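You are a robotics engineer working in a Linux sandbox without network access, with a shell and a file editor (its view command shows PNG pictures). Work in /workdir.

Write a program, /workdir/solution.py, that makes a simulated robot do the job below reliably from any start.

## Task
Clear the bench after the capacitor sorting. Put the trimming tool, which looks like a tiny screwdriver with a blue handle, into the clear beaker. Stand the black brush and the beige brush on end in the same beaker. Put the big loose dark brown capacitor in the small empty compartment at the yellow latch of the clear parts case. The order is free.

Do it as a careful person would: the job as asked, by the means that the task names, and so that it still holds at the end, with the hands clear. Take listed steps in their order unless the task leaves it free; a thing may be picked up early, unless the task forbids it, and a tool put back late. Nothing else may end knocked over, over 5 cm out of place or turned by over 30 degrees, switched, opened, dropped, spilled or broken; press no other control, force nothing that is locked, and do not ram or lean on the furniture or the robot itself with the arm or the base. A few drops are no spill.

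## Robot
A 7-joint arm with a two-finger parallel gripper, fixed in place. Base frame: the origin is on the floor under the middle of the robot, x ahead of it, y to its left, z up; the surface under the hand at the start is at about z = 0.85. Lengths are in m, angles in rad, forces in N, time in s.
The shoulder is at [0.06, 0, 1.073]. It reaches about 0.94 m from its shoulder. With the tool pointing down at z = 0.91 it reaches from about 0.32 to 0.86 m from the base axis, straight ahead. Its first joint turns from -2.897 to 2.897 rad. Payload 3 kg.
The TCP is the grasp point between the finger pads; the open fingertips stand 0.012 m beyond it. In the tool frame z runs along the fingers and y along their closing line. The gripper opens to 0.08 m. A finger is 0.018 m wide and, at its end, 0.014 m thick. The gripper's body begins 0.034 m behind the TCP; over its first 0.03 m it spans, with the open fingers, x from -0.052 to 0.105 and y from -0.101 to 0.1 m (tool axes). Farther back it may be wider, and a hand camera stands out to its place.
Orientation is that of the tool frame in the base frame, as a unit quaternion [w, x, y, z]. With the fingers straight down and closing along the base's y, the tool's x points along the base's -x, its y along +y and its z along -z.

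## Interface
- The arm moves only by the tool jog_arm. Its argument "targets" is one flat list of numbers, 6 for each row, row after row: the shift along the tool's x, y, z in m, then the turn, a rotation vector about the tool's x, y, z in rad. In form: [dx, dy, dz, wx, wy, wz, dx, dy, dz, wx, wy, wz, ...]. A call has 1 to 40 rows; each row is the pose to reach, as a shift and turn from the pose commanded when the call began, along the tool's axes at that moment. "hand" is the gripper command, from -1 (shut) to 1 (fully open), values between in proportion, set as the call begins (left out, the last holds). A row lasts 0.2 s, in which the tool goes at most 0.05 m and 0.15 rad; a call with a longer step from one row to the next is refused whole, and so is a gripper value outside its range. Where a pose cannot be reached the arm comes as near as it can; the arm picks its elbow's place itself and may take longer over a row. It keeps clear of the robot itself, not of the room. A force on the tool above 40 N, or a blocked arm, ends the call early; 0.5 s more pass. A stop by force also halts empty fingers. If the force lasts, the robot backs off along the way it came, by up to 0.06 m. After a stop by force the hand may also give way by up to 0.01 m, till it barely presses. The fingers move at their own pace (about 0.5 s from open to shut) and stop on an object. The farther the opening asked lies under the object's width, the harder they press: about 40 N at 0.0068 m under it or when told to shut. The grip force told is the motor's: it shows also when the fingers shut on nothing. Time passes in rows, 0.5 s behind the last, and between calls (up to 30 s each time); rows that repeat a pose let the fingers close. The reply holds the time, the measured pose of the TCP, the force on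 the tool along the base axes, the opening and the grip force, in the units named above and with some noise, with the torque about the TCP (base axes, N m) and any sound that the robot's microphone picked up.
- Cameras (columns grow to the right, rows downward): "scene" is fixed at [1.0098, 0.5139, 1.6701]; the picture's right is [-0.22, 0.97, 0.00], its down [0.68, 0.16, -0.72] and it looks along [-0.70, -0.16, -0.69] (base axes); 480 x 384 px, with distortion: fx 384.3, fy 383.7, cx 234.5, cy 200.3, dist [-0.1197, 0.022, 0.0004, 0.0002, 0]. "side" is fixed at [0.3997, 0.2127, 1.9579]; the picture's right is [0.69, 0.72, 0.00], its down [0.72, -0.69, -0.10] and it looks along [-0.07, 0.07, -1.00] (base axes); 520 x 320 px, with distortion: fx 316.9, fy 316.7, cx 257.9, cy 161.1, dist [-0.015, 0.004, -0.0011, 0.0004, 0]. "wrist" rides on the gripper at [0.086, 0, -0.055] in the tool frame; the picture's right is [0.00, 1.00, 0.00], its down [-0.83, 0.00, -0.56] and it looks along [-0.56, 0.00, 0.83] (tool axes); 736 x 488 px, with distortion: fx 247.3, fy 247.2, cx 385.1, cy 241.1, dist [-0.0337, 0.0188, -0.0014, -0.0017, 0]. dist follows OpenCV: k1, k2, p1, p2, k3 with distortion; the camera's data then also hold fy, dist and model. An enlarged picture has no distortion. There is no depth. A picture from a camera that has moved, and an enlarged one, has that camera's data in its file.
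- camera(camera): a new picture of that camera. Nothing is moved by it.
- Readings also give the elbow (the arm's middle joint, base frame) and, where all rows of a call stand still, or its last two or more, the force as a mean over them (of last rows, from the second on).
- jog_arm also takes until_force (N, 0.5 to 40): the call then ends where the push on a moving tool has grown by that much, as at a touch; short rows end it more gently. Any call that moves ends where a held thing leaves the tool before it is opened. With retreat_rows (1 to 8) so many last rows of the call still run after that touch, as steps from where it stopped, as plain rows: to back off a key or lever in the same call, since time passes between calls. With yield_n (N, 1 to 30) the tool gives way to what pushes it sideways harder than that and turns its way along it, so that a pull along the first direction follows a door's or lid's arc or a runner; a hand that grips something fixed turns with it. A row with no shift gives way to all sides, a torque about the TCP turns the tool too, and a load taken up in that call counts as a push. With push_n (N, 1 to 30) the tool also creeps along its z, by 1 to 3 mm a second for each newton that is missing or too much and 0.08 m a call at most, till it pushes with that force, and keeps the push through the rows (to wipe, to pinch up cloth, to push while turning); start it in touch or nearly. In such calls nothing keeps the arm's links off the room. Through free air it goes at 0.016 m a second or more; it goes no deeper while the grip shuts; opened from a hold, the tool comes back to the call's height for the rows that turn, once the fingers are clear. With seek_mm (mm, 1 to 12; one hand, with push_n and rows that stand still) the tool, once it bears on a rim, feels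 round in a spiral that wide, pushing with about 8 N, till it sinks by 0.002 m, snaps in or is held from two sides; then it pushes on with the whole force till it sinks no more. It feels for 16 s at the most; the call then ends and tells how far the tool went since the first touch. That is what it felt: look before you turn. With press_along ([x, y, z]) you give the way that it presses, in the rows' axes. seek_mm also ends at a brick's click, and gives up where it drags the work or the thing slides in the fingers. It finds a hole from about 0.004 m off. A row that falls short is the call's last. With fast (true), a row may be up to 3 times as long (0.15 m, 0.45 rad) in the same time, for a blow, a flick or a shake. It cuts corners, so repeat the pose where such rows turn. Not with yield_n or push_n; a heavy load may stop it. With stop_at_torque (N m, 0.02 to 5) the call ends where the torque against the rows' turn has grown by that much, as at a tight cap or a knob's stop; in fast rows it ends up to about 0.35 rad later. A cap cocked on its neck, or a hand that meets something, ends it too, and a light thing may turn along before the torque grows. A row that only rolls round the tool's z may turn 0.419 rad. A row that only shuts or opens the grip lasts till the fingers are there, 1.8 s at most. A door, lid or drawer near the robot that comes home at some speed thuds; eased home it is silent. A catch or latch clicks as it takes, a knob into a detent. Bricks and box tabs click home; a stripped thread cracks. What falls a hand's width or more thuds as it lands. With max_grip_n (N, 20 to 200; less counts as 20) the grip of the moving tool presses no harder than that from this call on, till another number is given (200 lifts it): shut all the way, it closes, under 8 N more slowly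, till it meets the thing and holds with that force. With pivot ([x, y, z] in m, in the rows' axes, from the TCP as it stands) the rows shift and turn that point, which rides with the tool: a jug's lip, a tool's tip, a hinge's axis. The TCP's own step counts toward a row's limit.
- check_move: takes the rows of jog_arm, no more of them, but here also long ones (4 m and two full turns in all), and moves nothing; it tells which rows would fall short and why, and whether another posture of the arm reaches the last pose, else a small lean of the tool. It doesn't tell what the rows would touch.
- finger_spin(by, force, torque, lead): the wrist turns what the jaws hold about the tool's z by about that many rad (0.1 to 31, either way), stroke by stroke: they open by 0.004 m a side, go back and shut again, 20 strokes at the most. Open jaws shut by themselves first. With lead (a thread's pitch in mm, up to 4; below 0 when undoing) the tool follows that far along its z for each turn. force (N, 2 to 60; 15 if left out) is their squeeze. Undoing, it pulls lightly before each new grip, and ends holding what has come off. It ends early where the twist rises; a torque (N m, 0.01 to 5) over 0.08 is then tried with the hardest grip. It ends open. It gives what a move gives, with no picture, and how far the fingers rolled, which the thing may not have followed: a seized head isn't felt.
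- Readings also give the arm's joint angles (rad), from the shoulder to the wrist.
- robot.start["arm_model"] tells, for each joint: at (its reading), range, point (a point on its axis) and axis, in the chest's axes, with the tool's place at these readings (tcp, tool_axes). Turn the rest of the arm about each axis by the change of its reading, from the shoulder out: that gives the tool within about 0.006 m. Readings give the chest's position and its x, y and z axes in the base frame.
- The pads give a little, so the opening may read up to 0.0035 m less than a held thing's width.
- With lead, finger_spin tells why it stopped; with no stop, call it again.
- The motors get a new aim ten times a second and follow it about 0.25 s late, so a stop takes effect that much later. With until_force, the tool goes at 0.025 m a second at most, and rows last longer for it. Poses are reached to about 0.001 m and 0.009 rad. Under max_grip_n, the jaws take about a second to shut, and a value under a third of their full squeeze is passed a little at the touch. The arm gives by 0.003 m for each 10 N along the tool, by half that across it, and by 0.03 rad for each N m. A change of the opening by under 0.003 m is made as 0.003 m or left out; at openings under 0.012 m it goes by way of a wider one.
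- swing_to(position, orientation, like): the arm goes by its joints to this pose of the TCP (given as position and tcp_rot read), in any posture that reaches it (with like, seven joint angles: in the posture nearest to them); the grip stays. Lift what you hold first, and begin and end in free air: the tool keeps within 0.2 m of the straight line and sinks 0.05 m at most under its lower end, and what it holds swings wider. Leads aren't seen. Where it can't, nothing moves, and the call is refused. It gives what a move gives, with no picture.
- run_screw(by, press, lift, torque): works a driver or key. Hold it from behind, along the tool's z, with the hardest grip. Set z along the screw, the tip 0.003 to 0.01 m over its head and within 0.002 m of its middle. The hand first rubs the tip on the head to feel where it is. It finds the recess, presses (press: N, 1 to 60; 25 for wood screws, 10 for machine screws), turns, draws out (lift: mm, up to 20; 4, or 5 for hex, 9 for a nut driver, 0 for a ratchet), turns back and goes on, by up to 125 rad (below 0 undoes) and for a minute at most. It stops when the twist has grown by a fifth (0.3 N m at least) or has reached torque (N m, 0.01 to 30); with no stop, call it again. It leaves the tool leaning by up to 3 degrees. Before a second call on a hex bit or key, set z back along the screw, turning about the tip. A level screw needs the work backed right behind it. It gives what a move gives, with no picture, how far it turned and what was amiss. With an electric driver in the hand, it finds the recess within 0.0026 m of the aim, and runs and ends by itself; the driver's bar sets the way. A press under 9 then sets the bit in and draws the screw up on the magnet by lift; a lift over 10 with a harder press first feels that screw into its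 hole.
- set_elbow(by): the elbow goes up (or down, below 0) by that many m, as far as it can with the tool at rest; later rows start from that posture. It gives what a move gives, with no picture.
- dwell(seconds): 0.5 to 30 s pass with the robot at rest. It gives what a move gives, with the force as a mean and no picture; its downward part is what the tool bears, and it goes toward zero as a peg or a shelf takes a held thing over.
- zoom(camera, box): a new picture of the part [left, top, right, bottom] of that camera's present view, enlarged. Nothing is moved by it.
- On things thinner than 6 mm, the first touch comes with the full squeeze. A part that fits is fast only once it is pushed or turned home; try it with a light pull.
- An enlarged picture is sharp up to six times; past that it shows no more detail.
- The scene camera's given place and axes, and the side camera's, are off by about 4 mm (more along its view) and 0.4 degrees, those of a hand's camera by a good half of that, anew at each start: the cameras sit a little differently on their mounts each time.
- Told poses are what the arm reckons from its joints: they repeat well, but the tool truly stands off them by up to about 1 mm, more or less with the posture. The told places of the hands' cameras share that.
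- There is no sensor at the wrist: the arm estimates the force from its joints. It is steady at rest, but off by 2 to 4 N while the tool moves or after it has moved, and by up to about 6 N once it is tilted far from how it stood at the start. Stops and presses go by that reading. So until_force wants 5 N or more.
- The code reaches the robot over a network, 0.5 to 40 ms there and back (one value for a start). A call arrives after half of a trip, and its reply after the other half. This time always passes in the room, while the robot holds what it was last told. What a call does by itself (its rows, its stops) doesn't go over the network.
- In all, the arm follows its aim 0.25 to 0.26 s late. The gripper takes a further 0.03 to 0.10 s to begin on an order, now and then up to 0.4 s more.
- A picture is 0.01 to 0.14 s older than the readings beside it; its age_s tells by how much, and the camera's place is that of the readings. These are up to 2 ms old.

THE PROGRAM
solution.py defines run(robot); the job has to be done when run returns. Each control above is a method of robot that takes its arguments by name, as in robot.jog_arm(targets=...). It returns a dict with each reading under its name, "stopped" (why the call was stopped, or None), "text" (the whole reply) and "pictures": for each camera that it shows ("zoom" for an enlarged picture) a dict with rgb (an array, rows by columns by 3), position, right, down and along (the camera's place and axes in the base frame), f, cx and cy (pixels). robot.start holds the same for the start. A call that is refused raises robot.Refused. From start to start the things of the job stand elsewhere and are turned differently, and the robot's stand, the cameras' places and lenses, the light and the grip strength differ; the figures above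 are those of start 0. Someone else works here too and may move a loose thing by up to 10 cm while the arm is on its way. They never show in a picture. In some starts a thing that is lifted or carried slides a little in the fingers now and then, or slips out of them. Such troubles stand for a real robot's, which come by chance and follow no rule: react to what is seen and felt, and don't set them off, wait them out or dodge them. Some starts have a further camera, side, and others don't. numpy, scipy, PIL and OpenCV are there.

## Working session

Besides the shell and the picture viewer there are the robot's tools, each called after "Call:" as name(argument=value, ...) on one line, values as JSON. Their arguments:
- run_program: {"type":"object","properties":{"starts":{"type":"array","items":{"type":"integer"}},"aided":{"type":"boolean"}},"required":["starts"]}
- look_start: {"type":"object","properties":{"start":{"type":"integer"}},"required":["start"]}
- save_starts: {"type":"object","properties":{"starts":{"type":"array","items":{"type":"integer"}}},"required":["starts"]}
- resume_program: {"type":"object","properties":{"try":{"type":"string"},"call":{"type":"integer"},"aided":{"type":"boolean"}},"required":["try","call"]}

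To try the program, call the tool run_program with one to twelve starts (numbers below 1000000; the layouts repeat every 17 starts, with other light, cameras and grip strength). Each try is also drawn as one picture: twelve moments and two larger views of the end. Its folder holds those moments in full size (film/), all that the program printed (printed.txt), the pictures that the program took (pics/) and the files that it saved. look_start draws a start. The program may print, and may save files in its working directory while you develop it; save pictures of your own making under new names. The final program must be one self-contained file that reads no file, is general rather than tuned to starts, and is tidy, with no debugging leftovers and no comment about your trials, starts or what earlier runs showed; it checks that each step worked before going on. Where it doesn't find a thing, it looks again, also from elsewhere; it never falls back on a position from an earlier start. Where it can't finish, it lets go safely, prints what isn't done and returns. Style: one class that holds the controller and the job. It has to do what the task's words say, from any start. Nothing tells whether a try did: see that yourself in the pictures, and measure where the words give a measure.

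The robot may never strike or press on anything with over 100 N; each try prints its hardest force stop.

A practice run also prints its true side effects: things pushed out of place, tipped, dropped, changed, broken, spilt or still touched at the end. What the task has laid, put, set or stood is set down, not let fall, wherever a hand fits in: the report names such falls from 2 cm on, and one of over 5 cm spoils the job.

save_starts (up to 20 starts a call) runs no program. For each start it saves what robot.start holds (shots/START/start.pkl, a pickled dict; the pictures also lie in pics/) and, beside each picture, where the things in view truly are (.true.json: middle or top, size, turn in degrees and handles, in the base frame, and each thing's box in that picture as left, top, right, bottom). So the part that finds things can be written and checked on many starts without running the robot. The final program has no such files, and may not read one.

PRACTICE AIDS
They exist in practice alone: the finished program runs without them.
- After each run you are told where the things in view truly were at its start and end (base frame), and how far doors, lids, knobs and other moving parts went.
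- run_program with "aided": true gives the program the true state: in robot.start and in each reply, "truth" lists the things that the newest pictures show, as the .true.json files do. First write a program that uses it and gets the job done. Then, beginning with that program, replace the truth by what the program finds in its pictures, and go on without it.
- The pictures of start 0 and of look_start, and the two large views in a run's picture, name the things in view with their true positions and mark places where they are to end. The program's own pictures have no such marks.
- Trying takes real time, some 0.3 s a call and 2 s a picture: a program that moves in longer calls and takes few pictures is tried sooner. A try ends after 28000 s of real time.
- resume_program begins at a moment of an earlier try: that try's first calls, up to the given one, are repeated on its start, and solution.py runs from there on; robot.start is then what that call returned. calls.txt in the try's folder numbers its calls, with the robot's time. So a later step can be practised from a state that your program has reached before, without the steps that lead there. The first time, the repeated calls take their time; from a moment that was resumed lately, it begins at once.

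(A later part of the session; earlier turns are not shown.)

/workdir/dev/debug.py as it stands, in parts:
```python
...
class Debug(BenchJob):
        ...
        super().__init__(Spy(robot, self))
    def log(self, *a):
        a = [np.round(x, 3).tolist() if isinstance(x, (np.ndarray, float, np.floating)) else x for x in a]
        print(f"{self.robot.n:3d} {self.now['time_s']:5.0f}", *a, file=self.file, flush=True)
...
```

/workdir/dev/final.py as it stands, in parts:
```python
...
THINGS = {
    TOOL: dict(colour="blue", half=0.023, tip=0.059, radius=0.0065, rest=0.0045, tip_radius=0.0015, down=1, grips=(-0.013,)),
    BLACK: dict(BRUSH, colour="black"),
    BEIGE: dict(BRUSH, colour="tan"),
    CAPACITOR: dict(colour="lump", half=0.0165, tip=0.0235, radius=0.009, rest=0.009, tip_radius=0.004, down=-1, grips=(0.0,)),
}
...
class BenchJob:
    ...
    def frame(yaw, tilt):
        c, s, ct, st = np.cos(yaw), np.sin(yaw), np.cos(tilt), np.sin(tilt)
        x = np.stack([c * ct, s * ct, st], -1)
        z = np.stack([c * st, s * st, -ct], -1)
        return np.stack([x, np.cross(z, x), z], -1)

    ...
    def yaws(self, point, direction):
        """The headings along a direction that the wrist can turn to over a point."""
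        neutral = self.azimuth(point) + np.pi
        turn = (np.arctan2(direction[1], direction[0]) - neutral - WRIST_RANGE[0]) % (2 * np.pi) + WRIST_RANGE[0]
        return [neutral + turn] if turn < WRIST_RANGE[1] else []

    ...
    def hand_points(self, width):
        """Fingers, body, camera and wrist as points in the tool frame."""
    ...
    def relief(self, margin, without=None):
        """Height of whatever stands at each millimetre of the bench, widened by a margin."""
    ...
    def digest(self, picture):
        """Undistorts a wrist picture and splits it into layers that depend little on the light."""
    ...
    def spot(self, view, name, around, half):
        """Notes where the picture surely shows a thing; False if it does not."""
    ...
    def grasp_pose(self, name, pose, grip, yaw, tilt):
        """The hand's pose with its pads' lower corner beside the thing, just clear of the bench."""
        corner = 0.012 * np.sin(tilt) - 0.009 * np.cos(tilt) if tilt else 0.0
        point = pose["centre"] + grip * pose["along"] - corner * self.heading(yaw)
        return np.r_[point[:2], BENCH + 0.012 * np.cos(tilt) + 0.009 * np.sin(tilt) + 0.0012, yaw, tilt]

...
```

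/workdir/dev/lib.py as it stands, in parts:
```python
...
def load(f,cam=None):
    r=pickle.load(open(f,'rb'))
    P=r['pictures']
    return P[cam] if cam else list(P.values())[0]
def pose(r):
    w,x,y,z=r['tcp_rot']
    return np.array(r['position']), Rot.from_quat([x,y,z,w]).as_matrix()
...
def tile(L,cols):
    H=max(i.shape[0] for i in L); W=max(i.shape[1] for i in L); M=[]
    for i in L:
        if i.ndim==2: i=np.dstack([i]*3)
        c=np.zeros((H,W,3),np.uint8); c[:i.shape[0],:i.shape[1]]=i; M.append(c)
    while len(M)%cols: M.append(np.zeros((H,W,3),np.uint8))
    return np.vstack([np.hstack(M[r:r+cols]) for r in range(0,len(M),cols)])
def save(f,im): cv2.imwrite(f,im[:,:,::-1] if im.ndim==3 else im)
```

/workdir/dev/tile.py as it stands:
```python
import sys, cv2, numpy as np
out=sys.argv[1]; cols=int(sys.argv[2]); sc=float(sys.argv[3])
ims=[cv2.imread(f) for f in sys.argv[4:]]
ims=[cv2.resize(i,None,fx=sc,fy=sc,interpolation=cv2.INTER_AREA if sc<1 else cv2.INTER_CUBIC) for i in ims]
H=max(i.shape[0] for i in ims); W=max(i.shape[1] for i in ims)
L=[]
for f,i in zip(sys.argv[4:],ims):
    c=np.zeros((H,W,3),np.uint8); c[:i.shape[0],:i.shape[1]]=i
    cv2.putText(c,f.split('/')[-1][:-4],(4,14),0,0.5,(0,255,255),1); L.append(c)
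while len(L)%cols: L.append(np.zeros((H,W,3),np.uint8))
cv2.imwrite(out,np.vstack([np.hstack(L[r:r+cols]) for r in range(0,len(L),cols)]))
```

```bash
cd /workdir; cut -c1-230 runs/006_start27/log.txt | sed 's/np.float64(\([^)]*\))/\1/g'
```

```text
 10    15 survey {'trimming tool': [0.8, 0.37, 0.36], 'black brush': [0.84, 0.78, 0.74], 'beige brush': [0.71, 0.7, 0.66], 'capacitor': [0.45, 0.44], 'beaker': [0.75, 0.62, 0.62], 'latch': [0.71, 0.69, 0.67]} [-0.083, 0.111, -5.01
 12    22  spot latch 0.83 err [0.0, -1.4] moved 2
 14    24  spot beaker 0.86 err [-0.3, -0.2] moved 2
 16    28  spot trimming tool 0.65 err [-0.1, 0.7] moved 8
 16    28  NOSPOT beaker [0.0] around [0.382, 0.186, 0.944] true ([0.383, 0.184, 0.897], 0)
 16    28 GRASP trimming tool (False,) None
 17    28 GRASP trimming tool (True,) ([0.117, 0.68, 0.863, 6.679, 0.0], 0.0, 0.033, -0.94)
 19    32  spot trimming tool 0.94 err [-1.5, -0.3] moved 1
 22    38  sink [0.115, 0.679, 0.863, 6.657, 0.0] short -0.4 q [1.0, 0.7, 0.5, 1.7, -0.5, 0.9, -1.8] F [0.3, -0.3, 1.6]
 23    39  grip 0.012 30.3 [0.3, -0.3, 1.7]
 25    40    inhand err mm [0.9, -0.2, -0.3] true tilt 0 yaw -158.0 est 0 -158 w 0.012 z 0.893
 25    40 LAY DOWN
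 26    40    short: row 11, 12 (row 11: joint 2, 7 at its end (1 is at the shoulder); short by 0.002 m and 0.576 rad; another posture of the arm reaches the last pose)
 29    41    inhand err mm [1.5, -0.3, -0.2] true tilt 0 yaw -158.0 est 0 -158 w 0.012 z 0.923
 31    48    inhand err mm [2.0, -0.4, 0.2] true tilt 0 yaw 47.0 est 0 47 w 0.012 z 0.884
 33    48    inhand err mm [1.8, -0.3, 0.2] true tilt 0 yaw 46.0 est 0 46 w 0.012 z 0.876
 35    50    inhand err mm [1.6, 0.3, -0.2] true tilt 0 yaw 46.0 est 0 46 w 0.012 z 0.865
 35    50  sink [0.14, 0.5, 0.865, 3.954, 0.004] short -0.1 q [1.2, 0.2, 0.2, 2.4, -0.1, 0.5, 0.7] F [-0.7, -0.4, -1.0]
 36    52  grip 0.028 0.0 [0.0, 0.1, 0.3]
 39    55  spot trimming tool 0.71 err [-0.4, -1.5] moved 2
 39    55  NOSPOT beaker [0.0] around [0.382, 0.186, 0.944] true ([0.383, 0.184, 0.897], 0)
 40    55 GRASP trimming tool (False,) ([0.129, 0.488, 0.866, 7.046, 0.7], -0.013, 0.033, -2.19)
 42    60  spot trimming tool 0.9 err [-0.5, 0.1] moved 1
 45    65  sink [0.129, 0.489, 0.866, 7.091, 0.7] short -0.2 q [1.1, 0.2, 0.3, 2.5, -1.9, 0.5, -0.8] F [-1.7, 0.7, -0.2]
 46    66  grip 0.012 30.0 [-0.4, 0.0, -1.0]
 48    67    inhand err mm [-0.4, -0.0, -0.6] true tilt 0 yaw 46.0 est 0 46 w 0.012 z 0.896
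 48    67  place [(5.76, -0.57, 16.7, 40), (5.46, -0.57, 16.7, 40), (5.16, -0.57, 16.7, 41), (6.06, np.float64
 51    72    inhand err mm [-0.4, 0.2, -0.1] true tilt 73 yaw -29.0 est 73 -29 w 0.012 z 1.056
 52    72    inhand err mm [-0.4, 0.2, -0.1] true tilt 73 yaw -29.0 est 73 -29 w 0.012 z 1.056
 52    72  spot beaker 0.51 err [-0.7, 0.3] moved 0
 52    72  place [(5.76, -0.57, 16.7, 42)] [0.0, 0.0, -1.0]
 54    73    inhand err mm [0.3, 0.1, -0.1] true tilt 73 yaw -30.0 est 73 -30 w 0.012 z 1.055
 56    78    inhand err mm [-0.1, -0.4, -0.4] true tilt 73 yaw -31.0 est 73 -31 w 0.012 z 0.953
 58    80    inhand err mm [-0.0, -0.1, 0.3] true tilt 73 yaw -29.0 est 73 -29 w 0.012 z 0.943
 58    80  sink [0.381, 0.186, 0.943, 5.765, -0.565] short -0.1 q [0.8, -0.1, -0.5, 2.6, 0.4, 1.1, -2.5] F [1.0, -0.6, 2.0]
 59    81  grip 0.019 0.1 [1.1, -0.2, 2.4]
 63    89  spot beaker 0.87 err [-0.3, -0.4] moved 0
 65    90  standing trimming tool 0.58 err [-8.0, 8.0, 2.0] lean 7 true tilt 78
 67    95  spot black brush 0.9 err [-0.9, -1.2] moved 1
 67    95  NOSPOT beaker [0.1] around [0.382, 0.185, 0.944] true ([0.383, 0.184, 0.897], 0)
 68    95 GRASP black brush (False,) ([0.254, 0.418, 0.866, 4.708, 0.42], 0.038, 0.03, -1.63)
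 70    97  spot black brush 0.82 err [-0.4, 0.6] moved 1
 73   102  sink [0.255, 0.42, 0.866, 4.702, 0.42] short 0.2 q [0.7, 0.3, 0.5, 2.2, -0.3, 1.1, -0.1] F [-0.5, -0.2, 1.1]
 74   104  grip 0.009 29.8 [-0.3, -0.4, 1.1]
 76   105    inhand err mm [1.5, 0.1, 0.7] true tilt 0 yaw 90.0 est 0 89 w 0.009 z 0.896
 76   105  place [(5.76, -0.85, 4.6, 14), (5.16, -0.85, 6.2, 15), (5.46, -0.85, 6.2, 15), (6.06, np.float64(-0
 79   106    inhand err mm [0.7, 0.2, 0.8] true tilt 0 yaw 89.0 est 0 89 w 0.009 z 0.906
 81   110    inhand err mm [0.7, 0.6, 0.3] true tilt 73 yaw 149.0 est 73 149 w 0.009 z 1.056
 82   110    inhand err mm [0.7, 0.6, 0.3] true tilt 73 yaw 149.0 est 73 149 w 0.009 z 1.056
 82   110  NOSPOT beaker [0.33] around [0.382, 0.185, 0.944] true ([0.383, 0.184, 0.897], 0)
 84   116    inhand err mm [1.4, -0.1, 0.3] true tilt 7 yaw 31.0 est 7 31 w 0.009 z 1.071
 85   116    inhand err mm [1.4, -0.1, 0.3] true tilt 7 yaw 31.0 est 7 31 w 0.009 z 1.071
 85   116  spot beaker 0.72 err [-0.7, -0.1] moved 0
 85   116  place [(5.17, -0.85, 4.6, 14), (5.47, -0.85, 6.2, 15), (5.77, -0.85, 6.2, 16), (5.17, np.float64(-0
 88   121    inhand err mm [0.8, -0.5, 0.4] true tilt 73 yaw 115.0 est 73 115 w 0.009 z 1.056
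 89   121    inhand err mm [1.4, -0.1, -0.3] true tilt 73 yaw 115.0 est 73 115 w 0.009 z 1.056
 89   121  spot beaker 0.46 err [-0.4, 3.0] moved 3
 89   121  place [(5.17, -0.85, 4.6, 15)] [-2.0, 2.0, 1.0]
 91   122    inhand err mm [0.9, -0.1, 0.5] true tilt 73 yaw 116.0 est 73 116 w 0.009 z 1.055
 93   127    inhand err mm [0.5, 0.2, 0.6] true tilt 73 yaw 116.0 est 73 116 w 0.009 z 0.955
 95   128    inhand err mm [1.7, 0.6, 0.6] true tilt 73 yaw 116.0 est 73 116 w 0.009 z 0.946
 95   128  sink [0.38, 0.191, 0.945, 5.165, -0.852] short 0.5 q [0.7, -0.2, -0.5, 2.7, 0.9, 1.1, -2.4] F [1.0, -0.5, 0.8]
 96   129  grip 0.016 0.0 [1.0, -0.5, 1.5]
100   136  spot beaker 0.77 err [-0.6, -1.3] moved 3
102   138  standing trimming tool 0.59 err [-6.0, 5.0, 2.0] lean 7 true tilt 78
102   138  standing black brush 0.6 err [-1.0, 2.0, -1.0] lean 23 true tilt 68
104   141  spot beige brush 0.91 err [-1.5, -0.4] moved 2
104   141  NOSPOT beaker [0.02] around [0.382, 0.185, 0.944] true ([0.383, 0.185, 0.897], 0)
105   141 GRASP beige brush (False,) ([0.591, 0.197, 0.866, 6.178, 0.42], 0.038, 0.03, -1.22)
107   146  spot beige brush 0.92 err [-1.0, 0.0] moved 0
110   151  sink [0.592, 0.197, 0.866, 6.181, 0.42] short 0.3 q [-0.1, 0.4, 0.4, 2.3, -1.2, 0.3, -1.7] F [-0.4, 0.9, -0.6]
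111   152  grip 0.009 29.8 [-0.3, 0.9, -0.4]
113   154    inhand err mm [1.3, 0.3, -0.4] true tilt 0 yaw 174.0 est 0 174 w 0.009 z 0.896
113   154  place [(5.76, -0.85, 7.1, 21), (4.86, -0.85, 6.6, 21), (5.46, -0.85, 7.5, 21), (5.16, np.float64(-0
116   155    inhand err mm [0.9, 0.2, 0.3] true tilt 0 yaw 174.0 est 0 174 w 0.009 z 0.9
118   158    inhand err mm [1.3, 0.4, -0.6] true tilt 73 yaw 151.0 est 73 151 w 0.009 z 1.058
119   158    inhand err mm [1.3, 0.4, -0.6] true tilt 73 yaw 151.0 est 73 151 w 0.009 z 1.058
119   158  NOSPOT beaker [0.3] around [0.382, 0.185, 0.944] true ([0.383, 0.185, 0.897], 0)
121   165    inhand err mm [0.8, -0.1, -0.2] true tilt 7 yaw 30.0 est 7 30 w 0.009 z 1.072
122   165    inhand err mm [0.8, -0.1, -0.2] true tilt 7 yaw 30.0 est 7 30 w 0.009 z 1.072
122   165  spot beaker 0.63 err [-0.6, -1.7] moved 0
122   165  place [(5.76, -0.85, 6.1, 20), (5.16, -0.85, 7.5, 22), (5.46, -0.85, 8.2, 22), (4.86, np.float64(-0
125   171    inhand err mm [1.1, 0.2, -0.3] true tilt 73 yaw 150.0 est 73 151 w 0.009 z 1.056
126   171    inhand err mm [1.1, 0.2, -0.3] true tilt 73 yaw 150.0 est 73 151 w 0.009 z 1.056
126   171  NOSPOT beaker [0.35] around [0.382, 0.185, 0.944] true ([0.383, 0.185, 0.897], 0)
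128   177    inhand err mm [0.8, 0.3, -0.1] true tilt 7 yaw 30.0 est 7 31 w 0.009 z 1.072
129   177    inhand err mm [0.8, 0.3, -0.1] true tilt 7 yaw 30.0 est 7 31 w 0.009 z 1.072
129   177  spot beaker 0.64 err [-0.5, -0.6] moved 1
129   177  place [(5.77, -0.85, 6.1, 20), (5.47, -0.85, 7.5, 22), (5.17, -0.85, 7.5, 22), (4.87, np.float64(-0
132   183    inhand err mm [0.8, 0.2, 0.2] true tilt 73 yaw 150.0 est 73 150 w 0.009 z 1.058
133   183    inhand err mm [0.8, 0.2, 0.2] true tilt 73 yaw 150.0 est 73 150 w 0.009 z 1.058
133   183  NOSPOT beaker [0.33] around [0.382, 0.186, 0.944] true ([0.383, 0.185, 0.897], 0)
135   188    inhand err mm [0.8, -0.3, -0.3] true tilt 7 yaw 31.0 est 7 31 w 0.009 z 1.072
136   188    inhand err mm [0.8, -0.3, -0.3] true tilt 7 yaw 30.0 est 7 31 w 0.009 z 1.072
136   188  spot beaker 0.63 err [-0.8, -0.7] moved 0
136   188  place [(5.77, -0.85, 5.8, 21), (5.17, -0.85, 7.5, 24), (4.87, -0.85, 7.6, 24), (5.47, np.float64(-0
139   195    inhand err mm [0.9, -0.4, -0.1] true tilt 73 yaw 150.0 est 73 150 w 0.009 z 1.057
140   195    inhand err mm [0.9, -0.4, -0.1] true tilt 73 yaw 150.0 est 73 150 w 0.009 z 1.057
140   195  NOSPOT beaker [0.34] around [0.381, 0.186, 0.944] true ([0.383, 0.185, 0.897], 0)
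142   200    inhand err mm [0.7, 0.1, -0.5] true tilt 7 yaw 30.0 est 7 30 w 0.009 z 1.072
143   200    inhand err mm [0.7, 0.1, -0.5] true tilt 7 yaw 30.0 est 7 30 w 0.009 z 1.072
143   200  spot beaker 0.63 err [-0.4, -1.0] moved 0
143   200  place [(5.77, -0.85, 7.0, 21), (5.17, -0.85, 7.8, 23), (5.47, -0.85, 7.5, 24), (4.87, np.float64(-0
146   206    inhand err mm [0.9, 0.4, -0.1] true tilt 72 yaw 150.0 est 73 150 w 0.009 z 1.058
147   206    inhand err mm [0.9, 0.4, -0.1] true tilt 73 yaw 150.0 est 73 150 w 0.009 z 1.058
147   206  NOSPOT beaker [0.33] around [0.382, 0.186, 0.944] true ([0.383, 0.185, 0.897], 0)
149   212    inhand err mm [0.7, 0.1, -0.6] true tilt 7 yaw 31.0 est 7 31 w 0.009 z 1.071
150   212    inhand err mm [0.7, 0.1, -0.6] true tilt 7 yaw 31.0 est 7 31 w 0.009 z 1.071
150   212  spot beaker 0.62 err [-0.7, -1.4] moved 0
150   212 RECOVER RuntimeError('it does not go in') [0.421, 0.21, 1.071, 3.675, 0.301]
150   212 LAY DOWN
153   215    inhand err mm [0.8, 0.2, -0.2] true tilt 0 yaw 98.0 est 0 98 w 0.009 z 0.889
155   216    inhand err mm [1.3, 0.7, -0.4] true tilt 0 yaw 99.0 est 0 99 w 0.009 z 0.879
157   218    inhand err mm [0.9, 0.1, 0.3] true tilt 0 yaw 98.0 est 0 98 w 0.009 z 0.868
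157   218  sink [0.475, 0.275, 0.869, 4.861, 0.42] short -0.5 q [-0.1, 0.4, 0.8, 2.2, -0.8, 1.0, -0.5] F [-0.8, -0.5, 0.5]
158   219  grip 0.025 0.1 [-0.8, -0.4, 0.6]
161   224  spot beige brush 0.89 err [-0.8, -0.2] moved 1
161   224  NOSPOT beaker [0.3] around [0.382, 0.185, 0.944] true ([0.383, 0.185, 0.897], 0)
162   224 GRASP beige brush (False,) ([0.473, 0.283, 0.866, 4.871, 0.7], 0.0445, 0.03, -2.38)
164   227  spot beige brush 0.9 err [-0.1, 0.6] moved 1
167   231  sink [0.474, 0.284, 0.866, 4.866, 0.7] short 0.3 q [0.1, 0.6, 0.8, 2.0, -0.9, 1.4, -0.4] F [0.2, -1.2, 0.7]
168   233  grip 0.009 30.1 [-0.3, -2.4, 1.1]
170   234    inhand err mm [-0.3, -0.5, -0.1] true tilt 0 yaw 99.0 est 0 99 w 0.009 z 0.897
170   234  place [(5.76, -0.57, 2.0, 13), (5.46, -0.57, 2.0, 14), (6.06, -0.7, 2.5, 14), (5.16, np.float64(-0.
173   236    inhand err mm [-0.5, -0.2, -0.1] true tilt 0 yaw 99.0 est 0 99 w 0.009 z 0.924
175   239    inhand err mm [0.4, -0.0, 0.1] true tilt 73 yaw 151.0 est 73 150 w 0.009 z 1.064
176   239    inhand err mm [0.4, -0.0, 0.1] true tilt 73 yaw 151.0 est 73 150 w 0.009 z 1.064
176   239  spot beaker 0.45 err [0.2, -1.3] moved 0
176   239  place [(5.76, -0.57, 2.0, 18)] [4.0, 0.0, 9.0]
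178   240    inhand err mm [-0.3, 0.4, 0.4] true tilt 73 yaw 151.0 est 73 150 w 0.009 z 1.063
180   245    inhand err mm [0.0, 0.4, 0.8] true tilt 73 yaw 151.0 est 73 150 w 0.009 z 0.963
182   247    inhand err mm [0.3, 0.4, 0.3] true tilt 73 yaw 150.0 est 73 150 w 0.009 z 0.953
182   247  sink [0.386, 0.186, 0.953, 5.765, -0.567] short -0.1 q [0.0, -0.1, 0.3, 2.5, 0.5, 1.2, -2.6] F [0.7, -0.3, 1.0]
183   248  grip 0.016 0.1 [1.3, 0.0, 2.1]
187   256  spot beaker 0.76 err [-0.4, -0.8] moved 0
189   258  standing trimming tool 0.35 err [-9.0, 7.0, 3.0] lean 8 true tilt 73
189   258  standing black brush 0.5 err [-4.0, 12.0, 3.0] lean 10 true tilt 68
189   258  standing beige brush 0.58 err [-0.0, 0.0, -3.0] lean 30 true tilt 62
191   263  spot capacitor 0.78 err [-1.0, -1.6] moved 218
193   265  spot capacitor 0.86 err [-0.1, -1.2] moved 1
193   265  NOSPOT beaker [0.0] around [0.382, 0.186, 0.944] true ([0.383, 0.185, 0.897], 0)
194   265 GRASP capacitor (True,) ([0.068, 0.56, 0.863, 5.528, 0.0], 0.0, 0.038, -1.0)
196   267  spot capacitor 0.71 err [0.6, -1.6] moved 0
199   272  sink [0.069, 0.56, 0.863, 5.473, 0.0] short 0.2 q [0.4, 0.8, 1.2, 2.1, -1.0, 0.9, -0.2] F [0.6, 0.2, 0.4]
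200   273  grip 0.017 29.8 [0.6, 0.3, 0.4]
202   274    inhand err mm [5.6, -0.1, -0.3] true tilt 2 yaw -47.0 est 0 134 w 0.017 z 0.893
202   274  place [(5.2, -0.3, 31.1, 71), (5.2, -0.15, 31.1, 73), (5.2, 0.15, 31.6, 78), (5.2, 0.3,
205   275    inhand err mm [6.3, 0.3, -0.2] true tilt 2 yaw -47.0 est 0 134 w 0.017 z 0.903
207   279    inhand err mm [6.2, -0.1, 0.0] true tilt 17 yaw -63.0 est 17 118 w 0.017 z 0.962
208   279    inhand err mm [6.2, -0.1, 0.0] true tilt 17 yaw -63.0 est 17 118 w 0.017 z 0.962
208   279  spot latch 0.87 err [1.7, 0.3] moved 2
208   279  place [(5.2, -0.3, 31.1, 71)] [0.0, 0.0, 49.0]
210   280    inhand err mm [6.1, -0.0, -0.6] true tilt 16 yaw -63.0 est 17 118 w 0.017 z 0.962
212   283    inhand err mm [5.9, 0.1, -0.4] true tilt 17 yaw -62.0 est 17 118 w 0.017 z 0.911
214   285    inhand err mm [5.7, 0.5, -0.5] true tilt 17 yaw -63.0 est 17 118 w 0.017 z 0.9
214   285  sink [0.447, 0.712, 0.901, 5.201, -0.3] short -0.2 q [0.5, 1.3, 1.1, 1.0, -0.8, 1.1, -0.8] F [0.8, 0.0, 1.1]
215   286  grip 0.022 0.1 [0.9, 0.1, 1.2]
219   292  spot latch 0.81 err [1.3, -0.4] moved 0
219   292 END cpu 23.084
```

View /workdir/runs/006_start27/film.png

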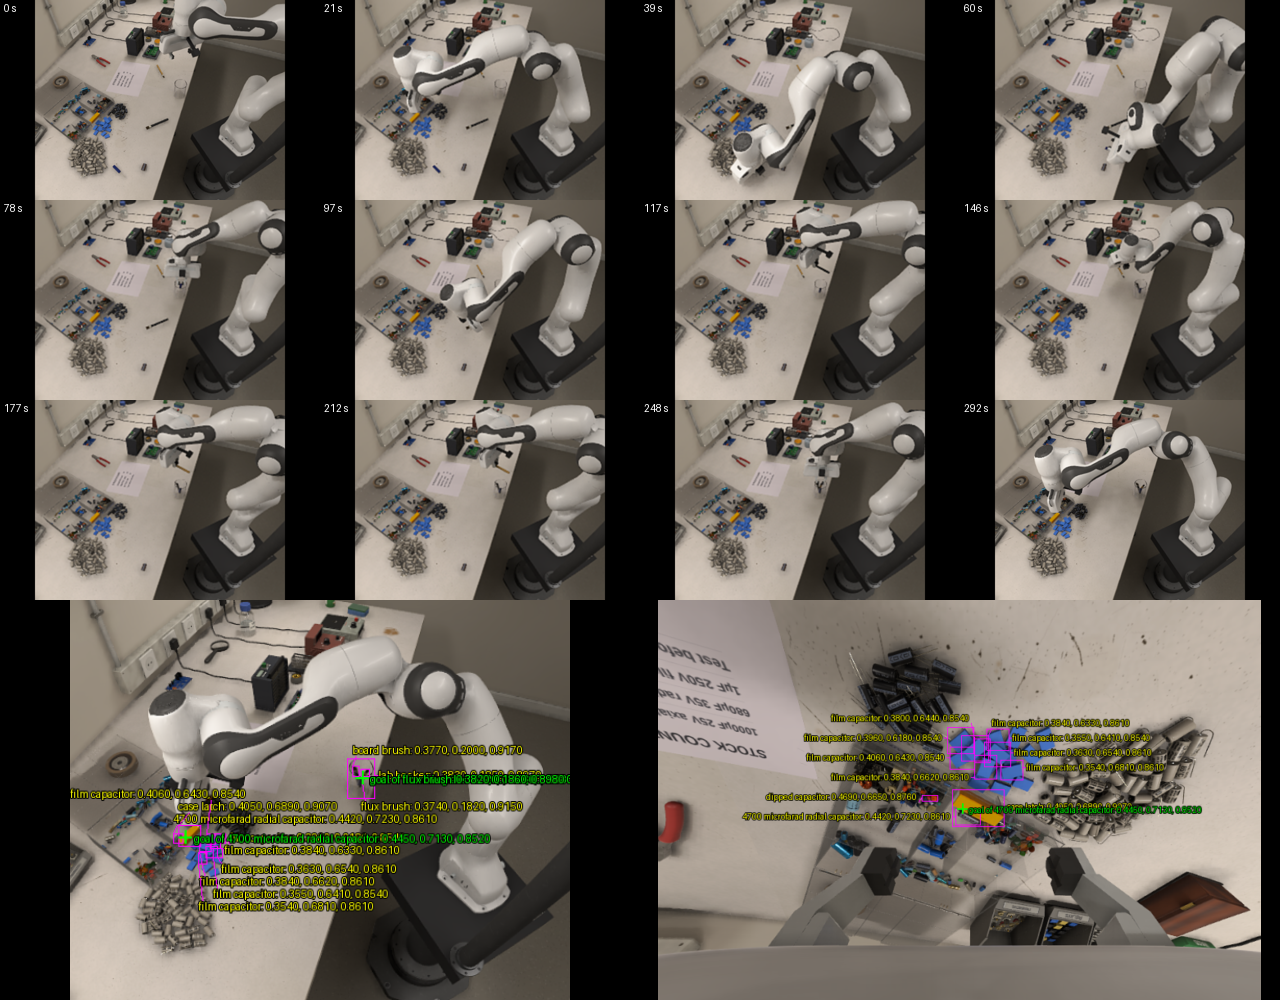

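```bash
cd /workdir; sed -i 's/^    def log(self, \*a):/    def log(self, *a):\n        np.set_printoptions(legacy="1.25")/' dev/debug.py; P=runs/006_start27/pics; python3 dev/tile.py /tmp/a.png 3 0.8 $P/052_wrist.png $P/082_wrist.png $P/119_wrist.png $P/063_wrist.png $P/065_wrist.png $P/176_wrist.png $P/187_wrist.png $P/189_wrist.png $P/016_wrist.png $P/002_wrist.png $P/008_wrist.png $P/010_wrist.png; grep -v inhand runs/006_start26/log.txt | cut -c1-200 | sed 's/np.float64(\([^)]*\))/\1/g' | grep -E "survey|GRASP|standing|NOSPOT|STOP|spot beaker"
```

```text
 10    16 survey {'trimming tool': [0.64, 0.64, 0.57], 'black brush': [0.8, 0.78, 0.78], 'beige brush': [0.75, 0.73, 0.69], 'capacitor': [0.66, 0.47, 0.41], 'beaker': [0.91, 0.8, 0.78], 'latch': [0.75
 14    25  spot beaker 0.97 err [-0.2, -0.1] moved 0
 16    27  spot beaker 0.51 err [0.1, -2.2] moved 2
 17    27 GRASP trimming tool (False,) ([0.389, 0.177, 0.866, 4.426, 0.7], -0.013, 0.033, -2.4)
 31    42  spot beaker 0.7 err [0.5, 0.9] moved 3
 42    58  spot beaker 0.96 err [-0.2, -0.1] moved 1
 44    59  standing trimming tool 0.55 err [-5.0, 8.0, 2.0] lean 8 true tilt 93
 46    63  spot beaker 0.59 err [0.0, -0.8] moved 0
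 47    63 GRASP black brush (False,) ([0.468, 0.167, 0.866, 4.756, 0.7], 0.0445, 0.03, -2.38)
 61    80  spot beaker 0.69 err [1.3, 0.7] moved 1
 72    95  spot beaker 0.93 err [-0.5, 0.2] moved 0
 74    96  standing trimming tool 0.47 err [-6.0, 4.0, 3.0] lean 8 true tilt 101
 74    96  standing black brush 0.69 err [-0.0, -0.0, -3.0] lean 32 true tilt 60
 76    99  NOSPOT beaker [0.09] around [0.463, -0.041, 0.944] true ([0.462, -0.042, 0.897], 0)
 76    99 GRASP beige brush (False,) None
 77    99 GRASP beige brush (True,) ([0.583, -0.134, 0.863, 4.676, 0.0], 0.0, 0.03, -0.95)
 98   123  NOSPOT beaker [0.38] around [0.463, -0.041, 0.944] true ([0.462, -0.042, 0.897], 0)
 99   123 GRASP beige brush (False,) ([0.489, -0.265, 0.866, 1.339, 0.7], 0.0445, 0.03, -1.9)
112   142  spot beaker 0.64 err [-0.9, 0.7] moved 0
123   156  spot beaker 0.91 err [-0.9, 0.5] moved 0
125   158  standing trimming tool 0.49 err [-7.0, 4.0, 3.0] lean 6 true tilt 101
125   158  standing black brush 0.6 err [1.0, 2.0, -1.0] lean 29 true tilt 60
125   158  standing beige brush 0.56 err [5.0, 10.0, 1.0] lean 10 true tilt 74
127   163  NOSPOT beaker [0.0] around [0.463, -0.04, 0.944] true ([0.462, -0.042, 0.897], 0)
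128   163 GRASP capacitor (True,) ([0.394, 0.414, 0.863, 5.155, 0.0], 0.0, 0.038, -0.98)[ WARN:0@0.010] global loadsave.cpp:275 findDecoder imread_('runs/006_start27/pics/052_wrist.png'): can't open/read file: check file path/integrity
[ WARN:0@0.010] global loadsave.cpp:275 findDecoder imread_('runs/006_start27/pics/082_wrist.png'): can't open/read file: check file path/integrity
[ WARN:0@0.010] global loadsave.cpp:275 findDecoder imread_('runs/006_start27/pics/119_wrist.png'): can't open/read file: check file path/integrity
[ WARN:0@0.044] global loadsave.cpp:275 findDecoder imread_('runs/006_start27/pics/187_wrist.png'): can't open/read file: check file path/integrity
[ WARN:0@0.055] global loadsave.cpp:275 findDecoder imread_('runs/006_start27/pics/016_wrist.png'): can't open/read file: check file path/integrity
[ WARN:0@0.066] global loadsave.cpp:275 findDecoder imread_('runs/006_start27/pics/008_wrist.png'): can't open/read file: check file path/integrity
Traceback (most recent call last):
  File "/workdir/dev/tile.py", line 4, in <module>
    ims=[cv2.resize(i,None,fx=sc,fy=sc,interpolation=cv2.INTER_AREA if sc<1 else cv2.INTER_CUBIC) for i in ims]
         ~~~~~~~~~~^^^^^^^^^^^^^^^^^^^^^^^^^^^^^^^^^^^^^^^^^^^^^^^^^^^^^^^^^^^^^^^^^^^^^^^^^^^^^^
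cv2.error: OpenCV(4.12.0) /io/opencv/modules/imgproc/src/resize.cpp:4208: error: (-215:Assertion failed) !ssize.empty() in function 'resize'
```

View /tmp/a.png

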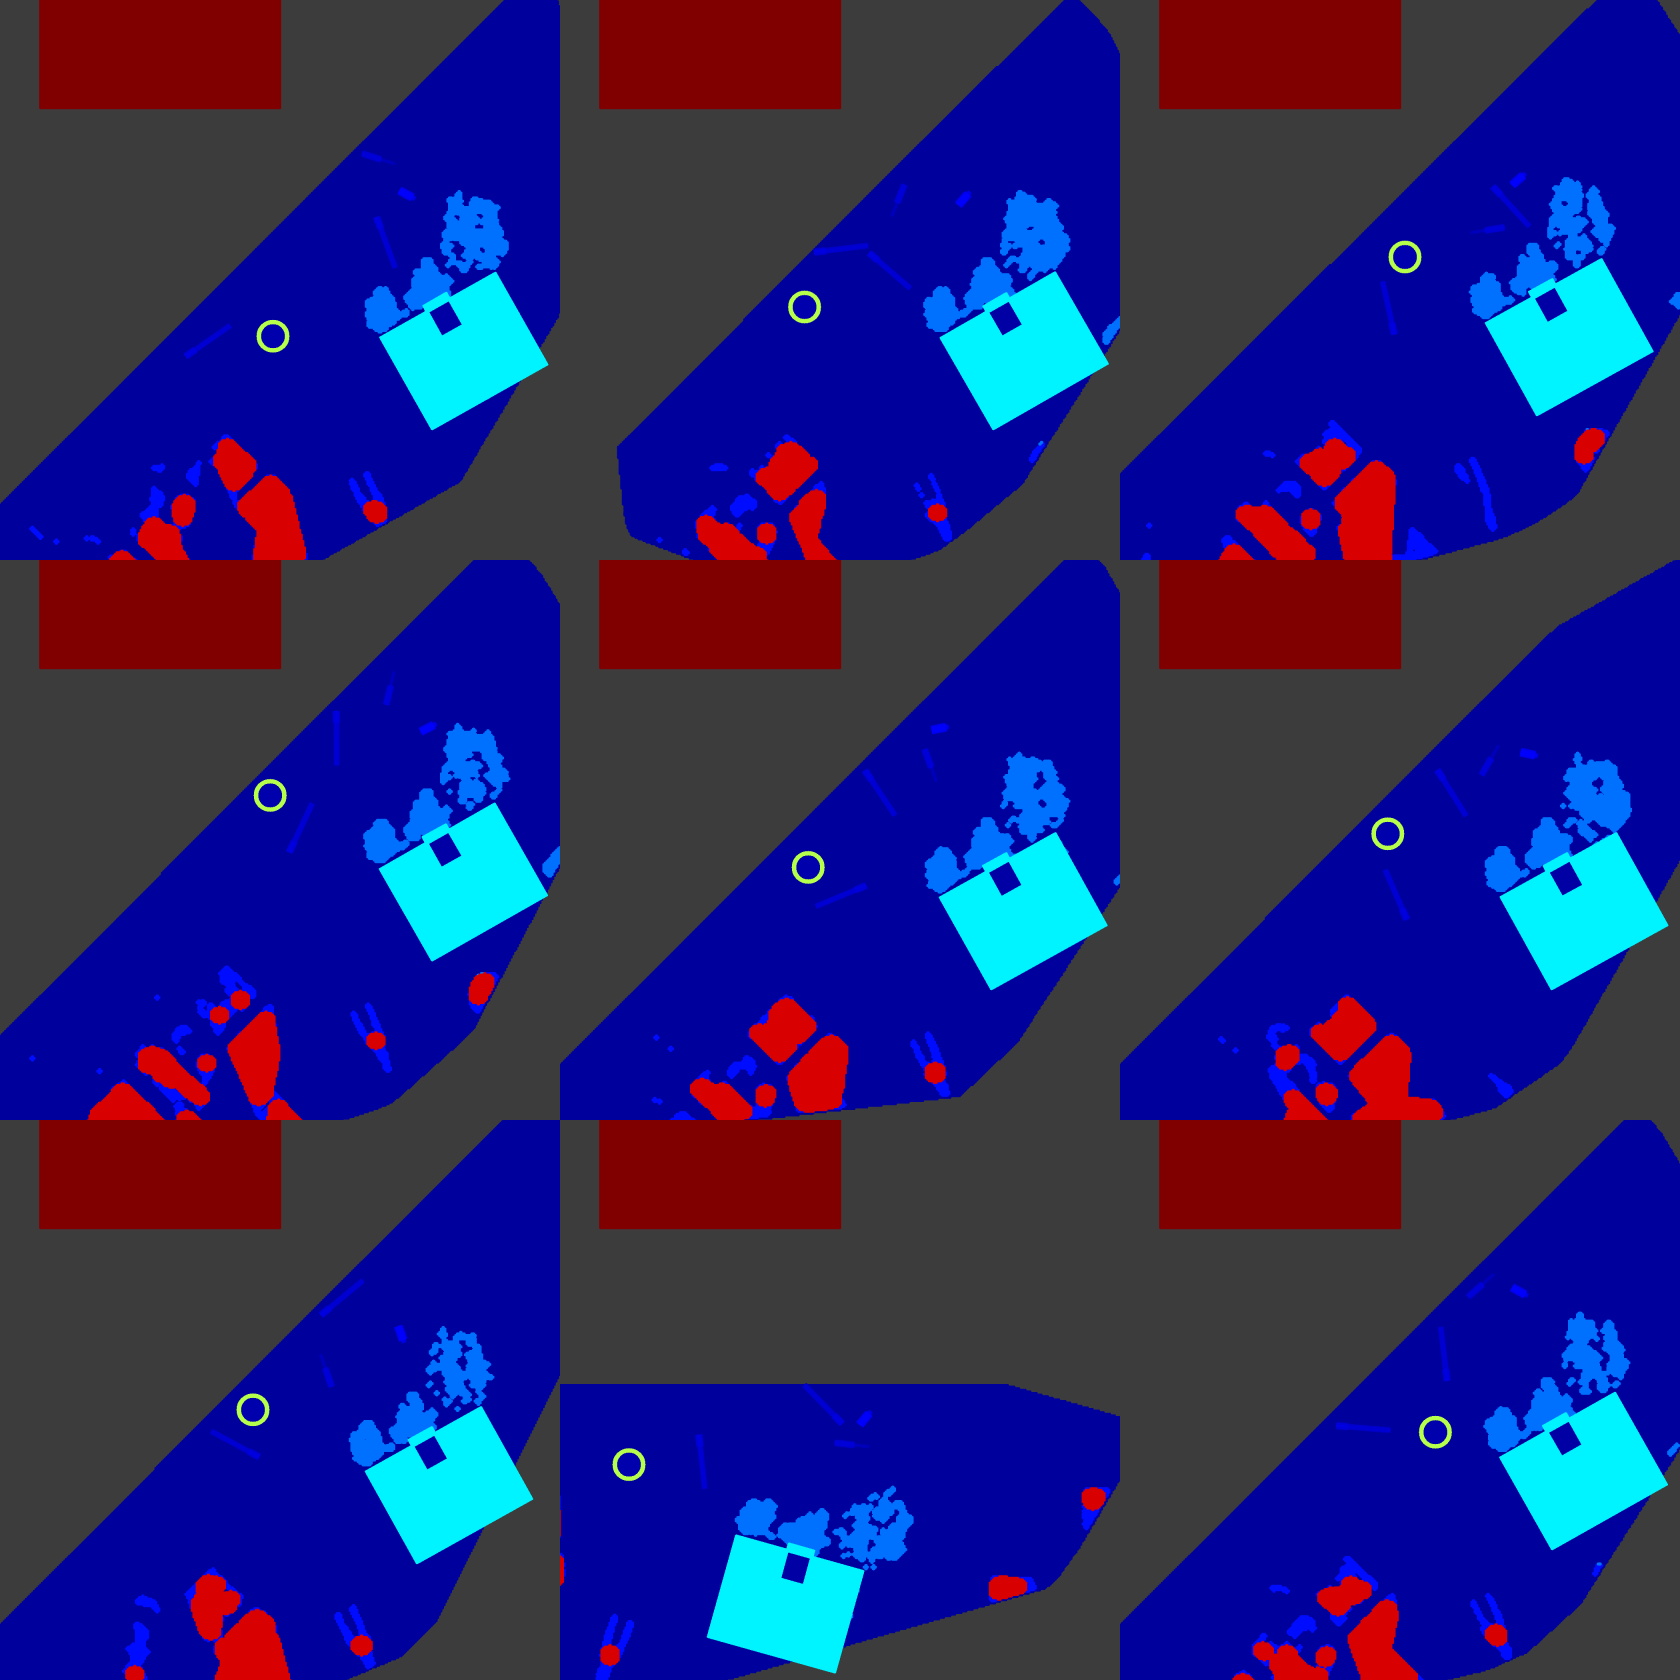

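```bash
cd /workdir; cat >> dev/lib.py <<'E'
import glob, os, types
def rundata(name):
    d=glob.glob(f'/workdir/runs/*{name}')[-1] if not os.path.isdir(name) else name
    d=sorted(glob.glob(f'/workdir/runs/*{name}'))[-1] if not os.path.isdir(name) else name
    A=pickle.load(open(d+'/data.pkl','rb'))
    files=sorted((f for f in glob.glob(d+'/pics/*.png') if not os.path.basename(f).startswith('000')),key=lambda f:int(os.path.basename(f).split('_')[0]))
    assert len(files)==len(A['data']),(len(files),len(A['data']))
    for e,f in zip(A['data'],files): e['file']=f
    return A
def rgb(e): return cv2.imread(e['file'])[:,:,::-1].copy()
def job(e,F):
    J=F.BenchJob(types.SimpleNamespace(start=e['now']))
    for k,v in pickle.loads(e['state']).items(): setattr(J,k,v)
    return J
def view(e,F,J=None):
    J=J or job(e,F); J.now=e['now']
    return J,J.digest(dict(e['pic'],rgb=rgb(e)))
E
cat > dev/show.py <<'E'
import sys; sys.path.insert(0,'/workdir/dev')
from lib import *
cols,sc=int(sys.argv[1]),float(sys.argv[2]); L=[]
for a in sys.argv[3:]:
    r,ns=a.split(':'); D={e['n']:e for e in rundata(r)['data']}
    for n in ns.split(','):
        im=cv2.resize(rgb(D[int(n)]),None,fx=sc,fy=sc,interpolation=cv2.INTER_AREA); cv2.putText(im,r+':'+n,(4,14),0,0.5,(255,255,0),1); L.append(im)
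save('/tmp/a.png',tile(L,cols))
E
rm /tmp/a.png; python3 dev/show.py 3 0.75 start27:52,82,119,63,65,176,187,189,16,2,8,10
```

```text
(no output)
```

View /tmp/a.png

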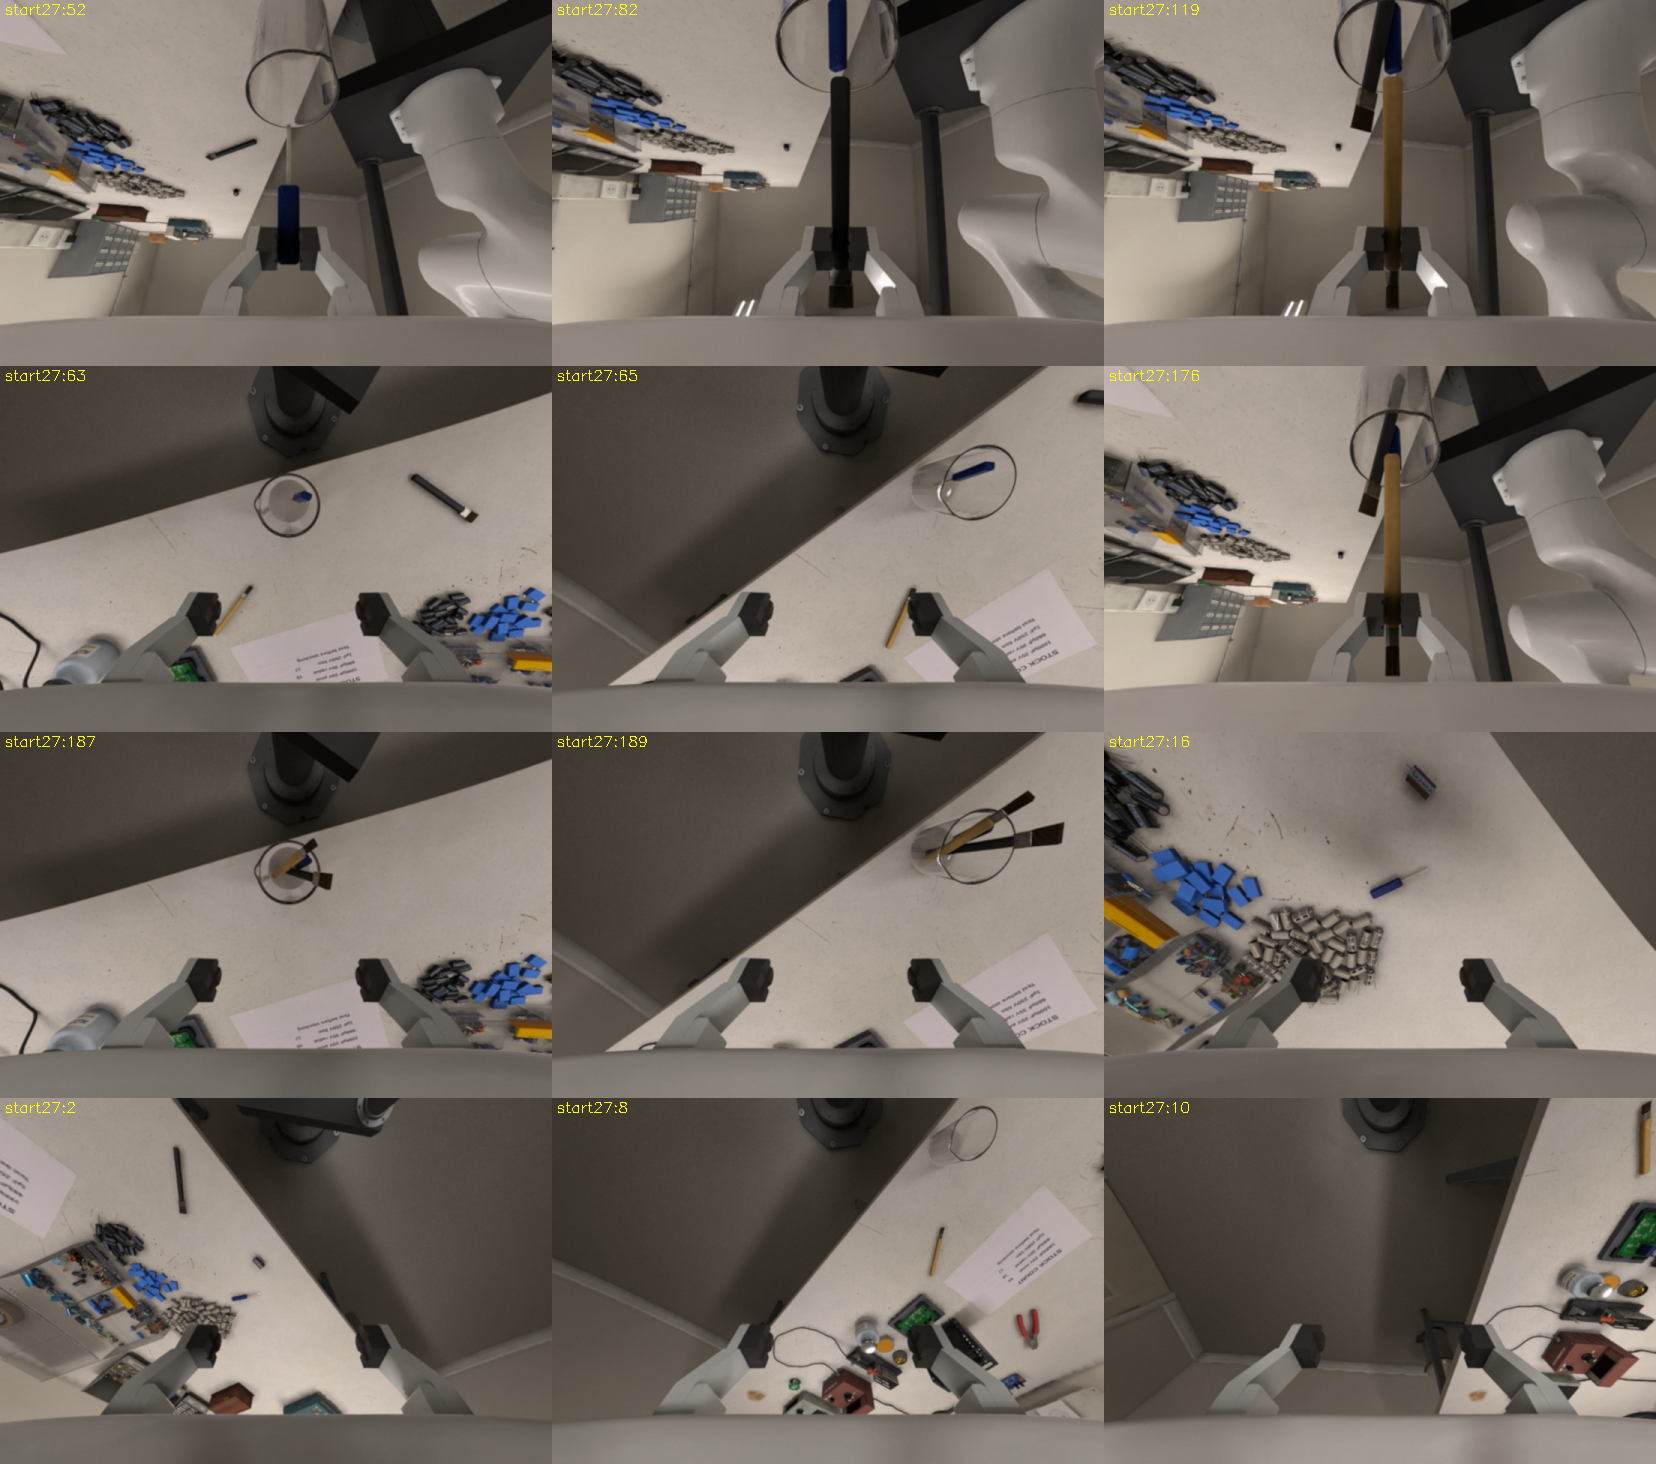

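```bash
cd /workdir; cat > /tmp/e.py <<'E'
import sys; sys.path.insert(0,'/workdir/dev')
from lib import *
import final as F
np.set_printoptions(precision=3,suppress=True,linewidth=200)
def why(run,n,name):
    A=rundata(run); D={e['n']:e for e in A['data']}
    J,v=view(D[n],F); J.bareness=A['bareness']; J.spot(v,name,J.known[name]['centre'],0.1)
    g=J.relief(0.006,name); pose=J.known[name]; sh=F.THINGS[name]
    print(run,name,pose)
    for tilt in (0.7,0.56,0.42):
      for grip in sh['grips']:
        for yaw in J.yaws(pose['centre'],sh['down']*pose['along']):
            goal=J.grasp_pose(name,pose,grip,yaw,tilt); H=J.hand_points(0.03); P=goal[:3]+H@J.frame(yaw,tilt).T
            i=np.round((P[:,:2]+F.MAP_HALF)/0.001).astype(int); d=g[i[:,0],i[:,1]]-P[:,2]; k=d.argmax()
            print(tilt,grip,round(d[k],4),H[k],P[k],g[i[k,0],i[k,1]])
why('start27',67,F.BLACK); why('start27',16,F.TOOL); why('start26',76,F.BEIGE)
E
python3 /tmp/e.py
```

```text
start27 black brush {'centre': array([0.254, 0.383, 0.855]), 'along': array([0.004, 1.   , 0.   ]), 'fit': 0.8946701884269714}
0.7 0.0445 0.0162 [-0.009  0.015  0.012] [0.239 0.428 0.851] 0.867379
0.7 0.038 0.012 [-0.009  0.015  0.009] [0.239 0.424 0.854] 0.8658429
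0.56 0.0445 0.0162 [-0.009  0.015  0.012] [0.239 0.428 0.851] 0.867379
0.56 0.038 0.0098 [-0.009  0.015  0.005] [0.239 0.425 0.857] 0.8667179
0.42 0.0445 0.0162 [-0.009  0.015  0.012] [0.239 0.428 0.851] 0.867379
0.42 0.038 0.0092 [-0.009  0.015  0.009] [0.239 0.423 0.854] 0.8635535
start27 trimming tool {'centre': array([0.116, 0.681, 0.854]), 'along': array([-0.93 , -0.368, -0.   ]), 'fit': 0.6552886962890625}
0.7 -0.013 0.0209 [-0.052  0.017 -0.045] [0.187 0.727 0.867] 0.888
0.56 -0.013 0.0113 [-0.052  0.017 -0.045] [0.184 0.726 0.877] 0.888
0.42 -0.013 0.0023 [-0.052  0.011 -0.045] [0.182 0.719 0.886] 0.888
start26 beige brush {'centre': array([ 0.583, -0.134,  0.855]), 'along': array([-0.036, -0.999,  0.   ]), 'fit': 0.8840298056602478}
0.7 0.0445 0.0934 [-0.129  0.078 -0.175] [ 0.652 -0.393  0.917] 1.01
0.7 0.038 0.0934 [-0.129  0.078 -0.175] [ 0.652 -0.386  0.917] 1.01
0.56 0.0445 0.0644 [-0.129  0.078 -0.175] [ 0.652 -0.382  0.946] 1.01
0.56 0.038 0.0644 [-0.129  0.078 -0.175] [ 0.652 -0.375  0.946] 1.01
0.42 0.0445 0.0373 [-0.129  0.078 -0.175] [ 0.653 -0.367  0.973] 1.01
0.42 0.038 0.0373 [-0.129  0.078 -0.175] [ 0.653 -0.36   0.973] 1.01
```

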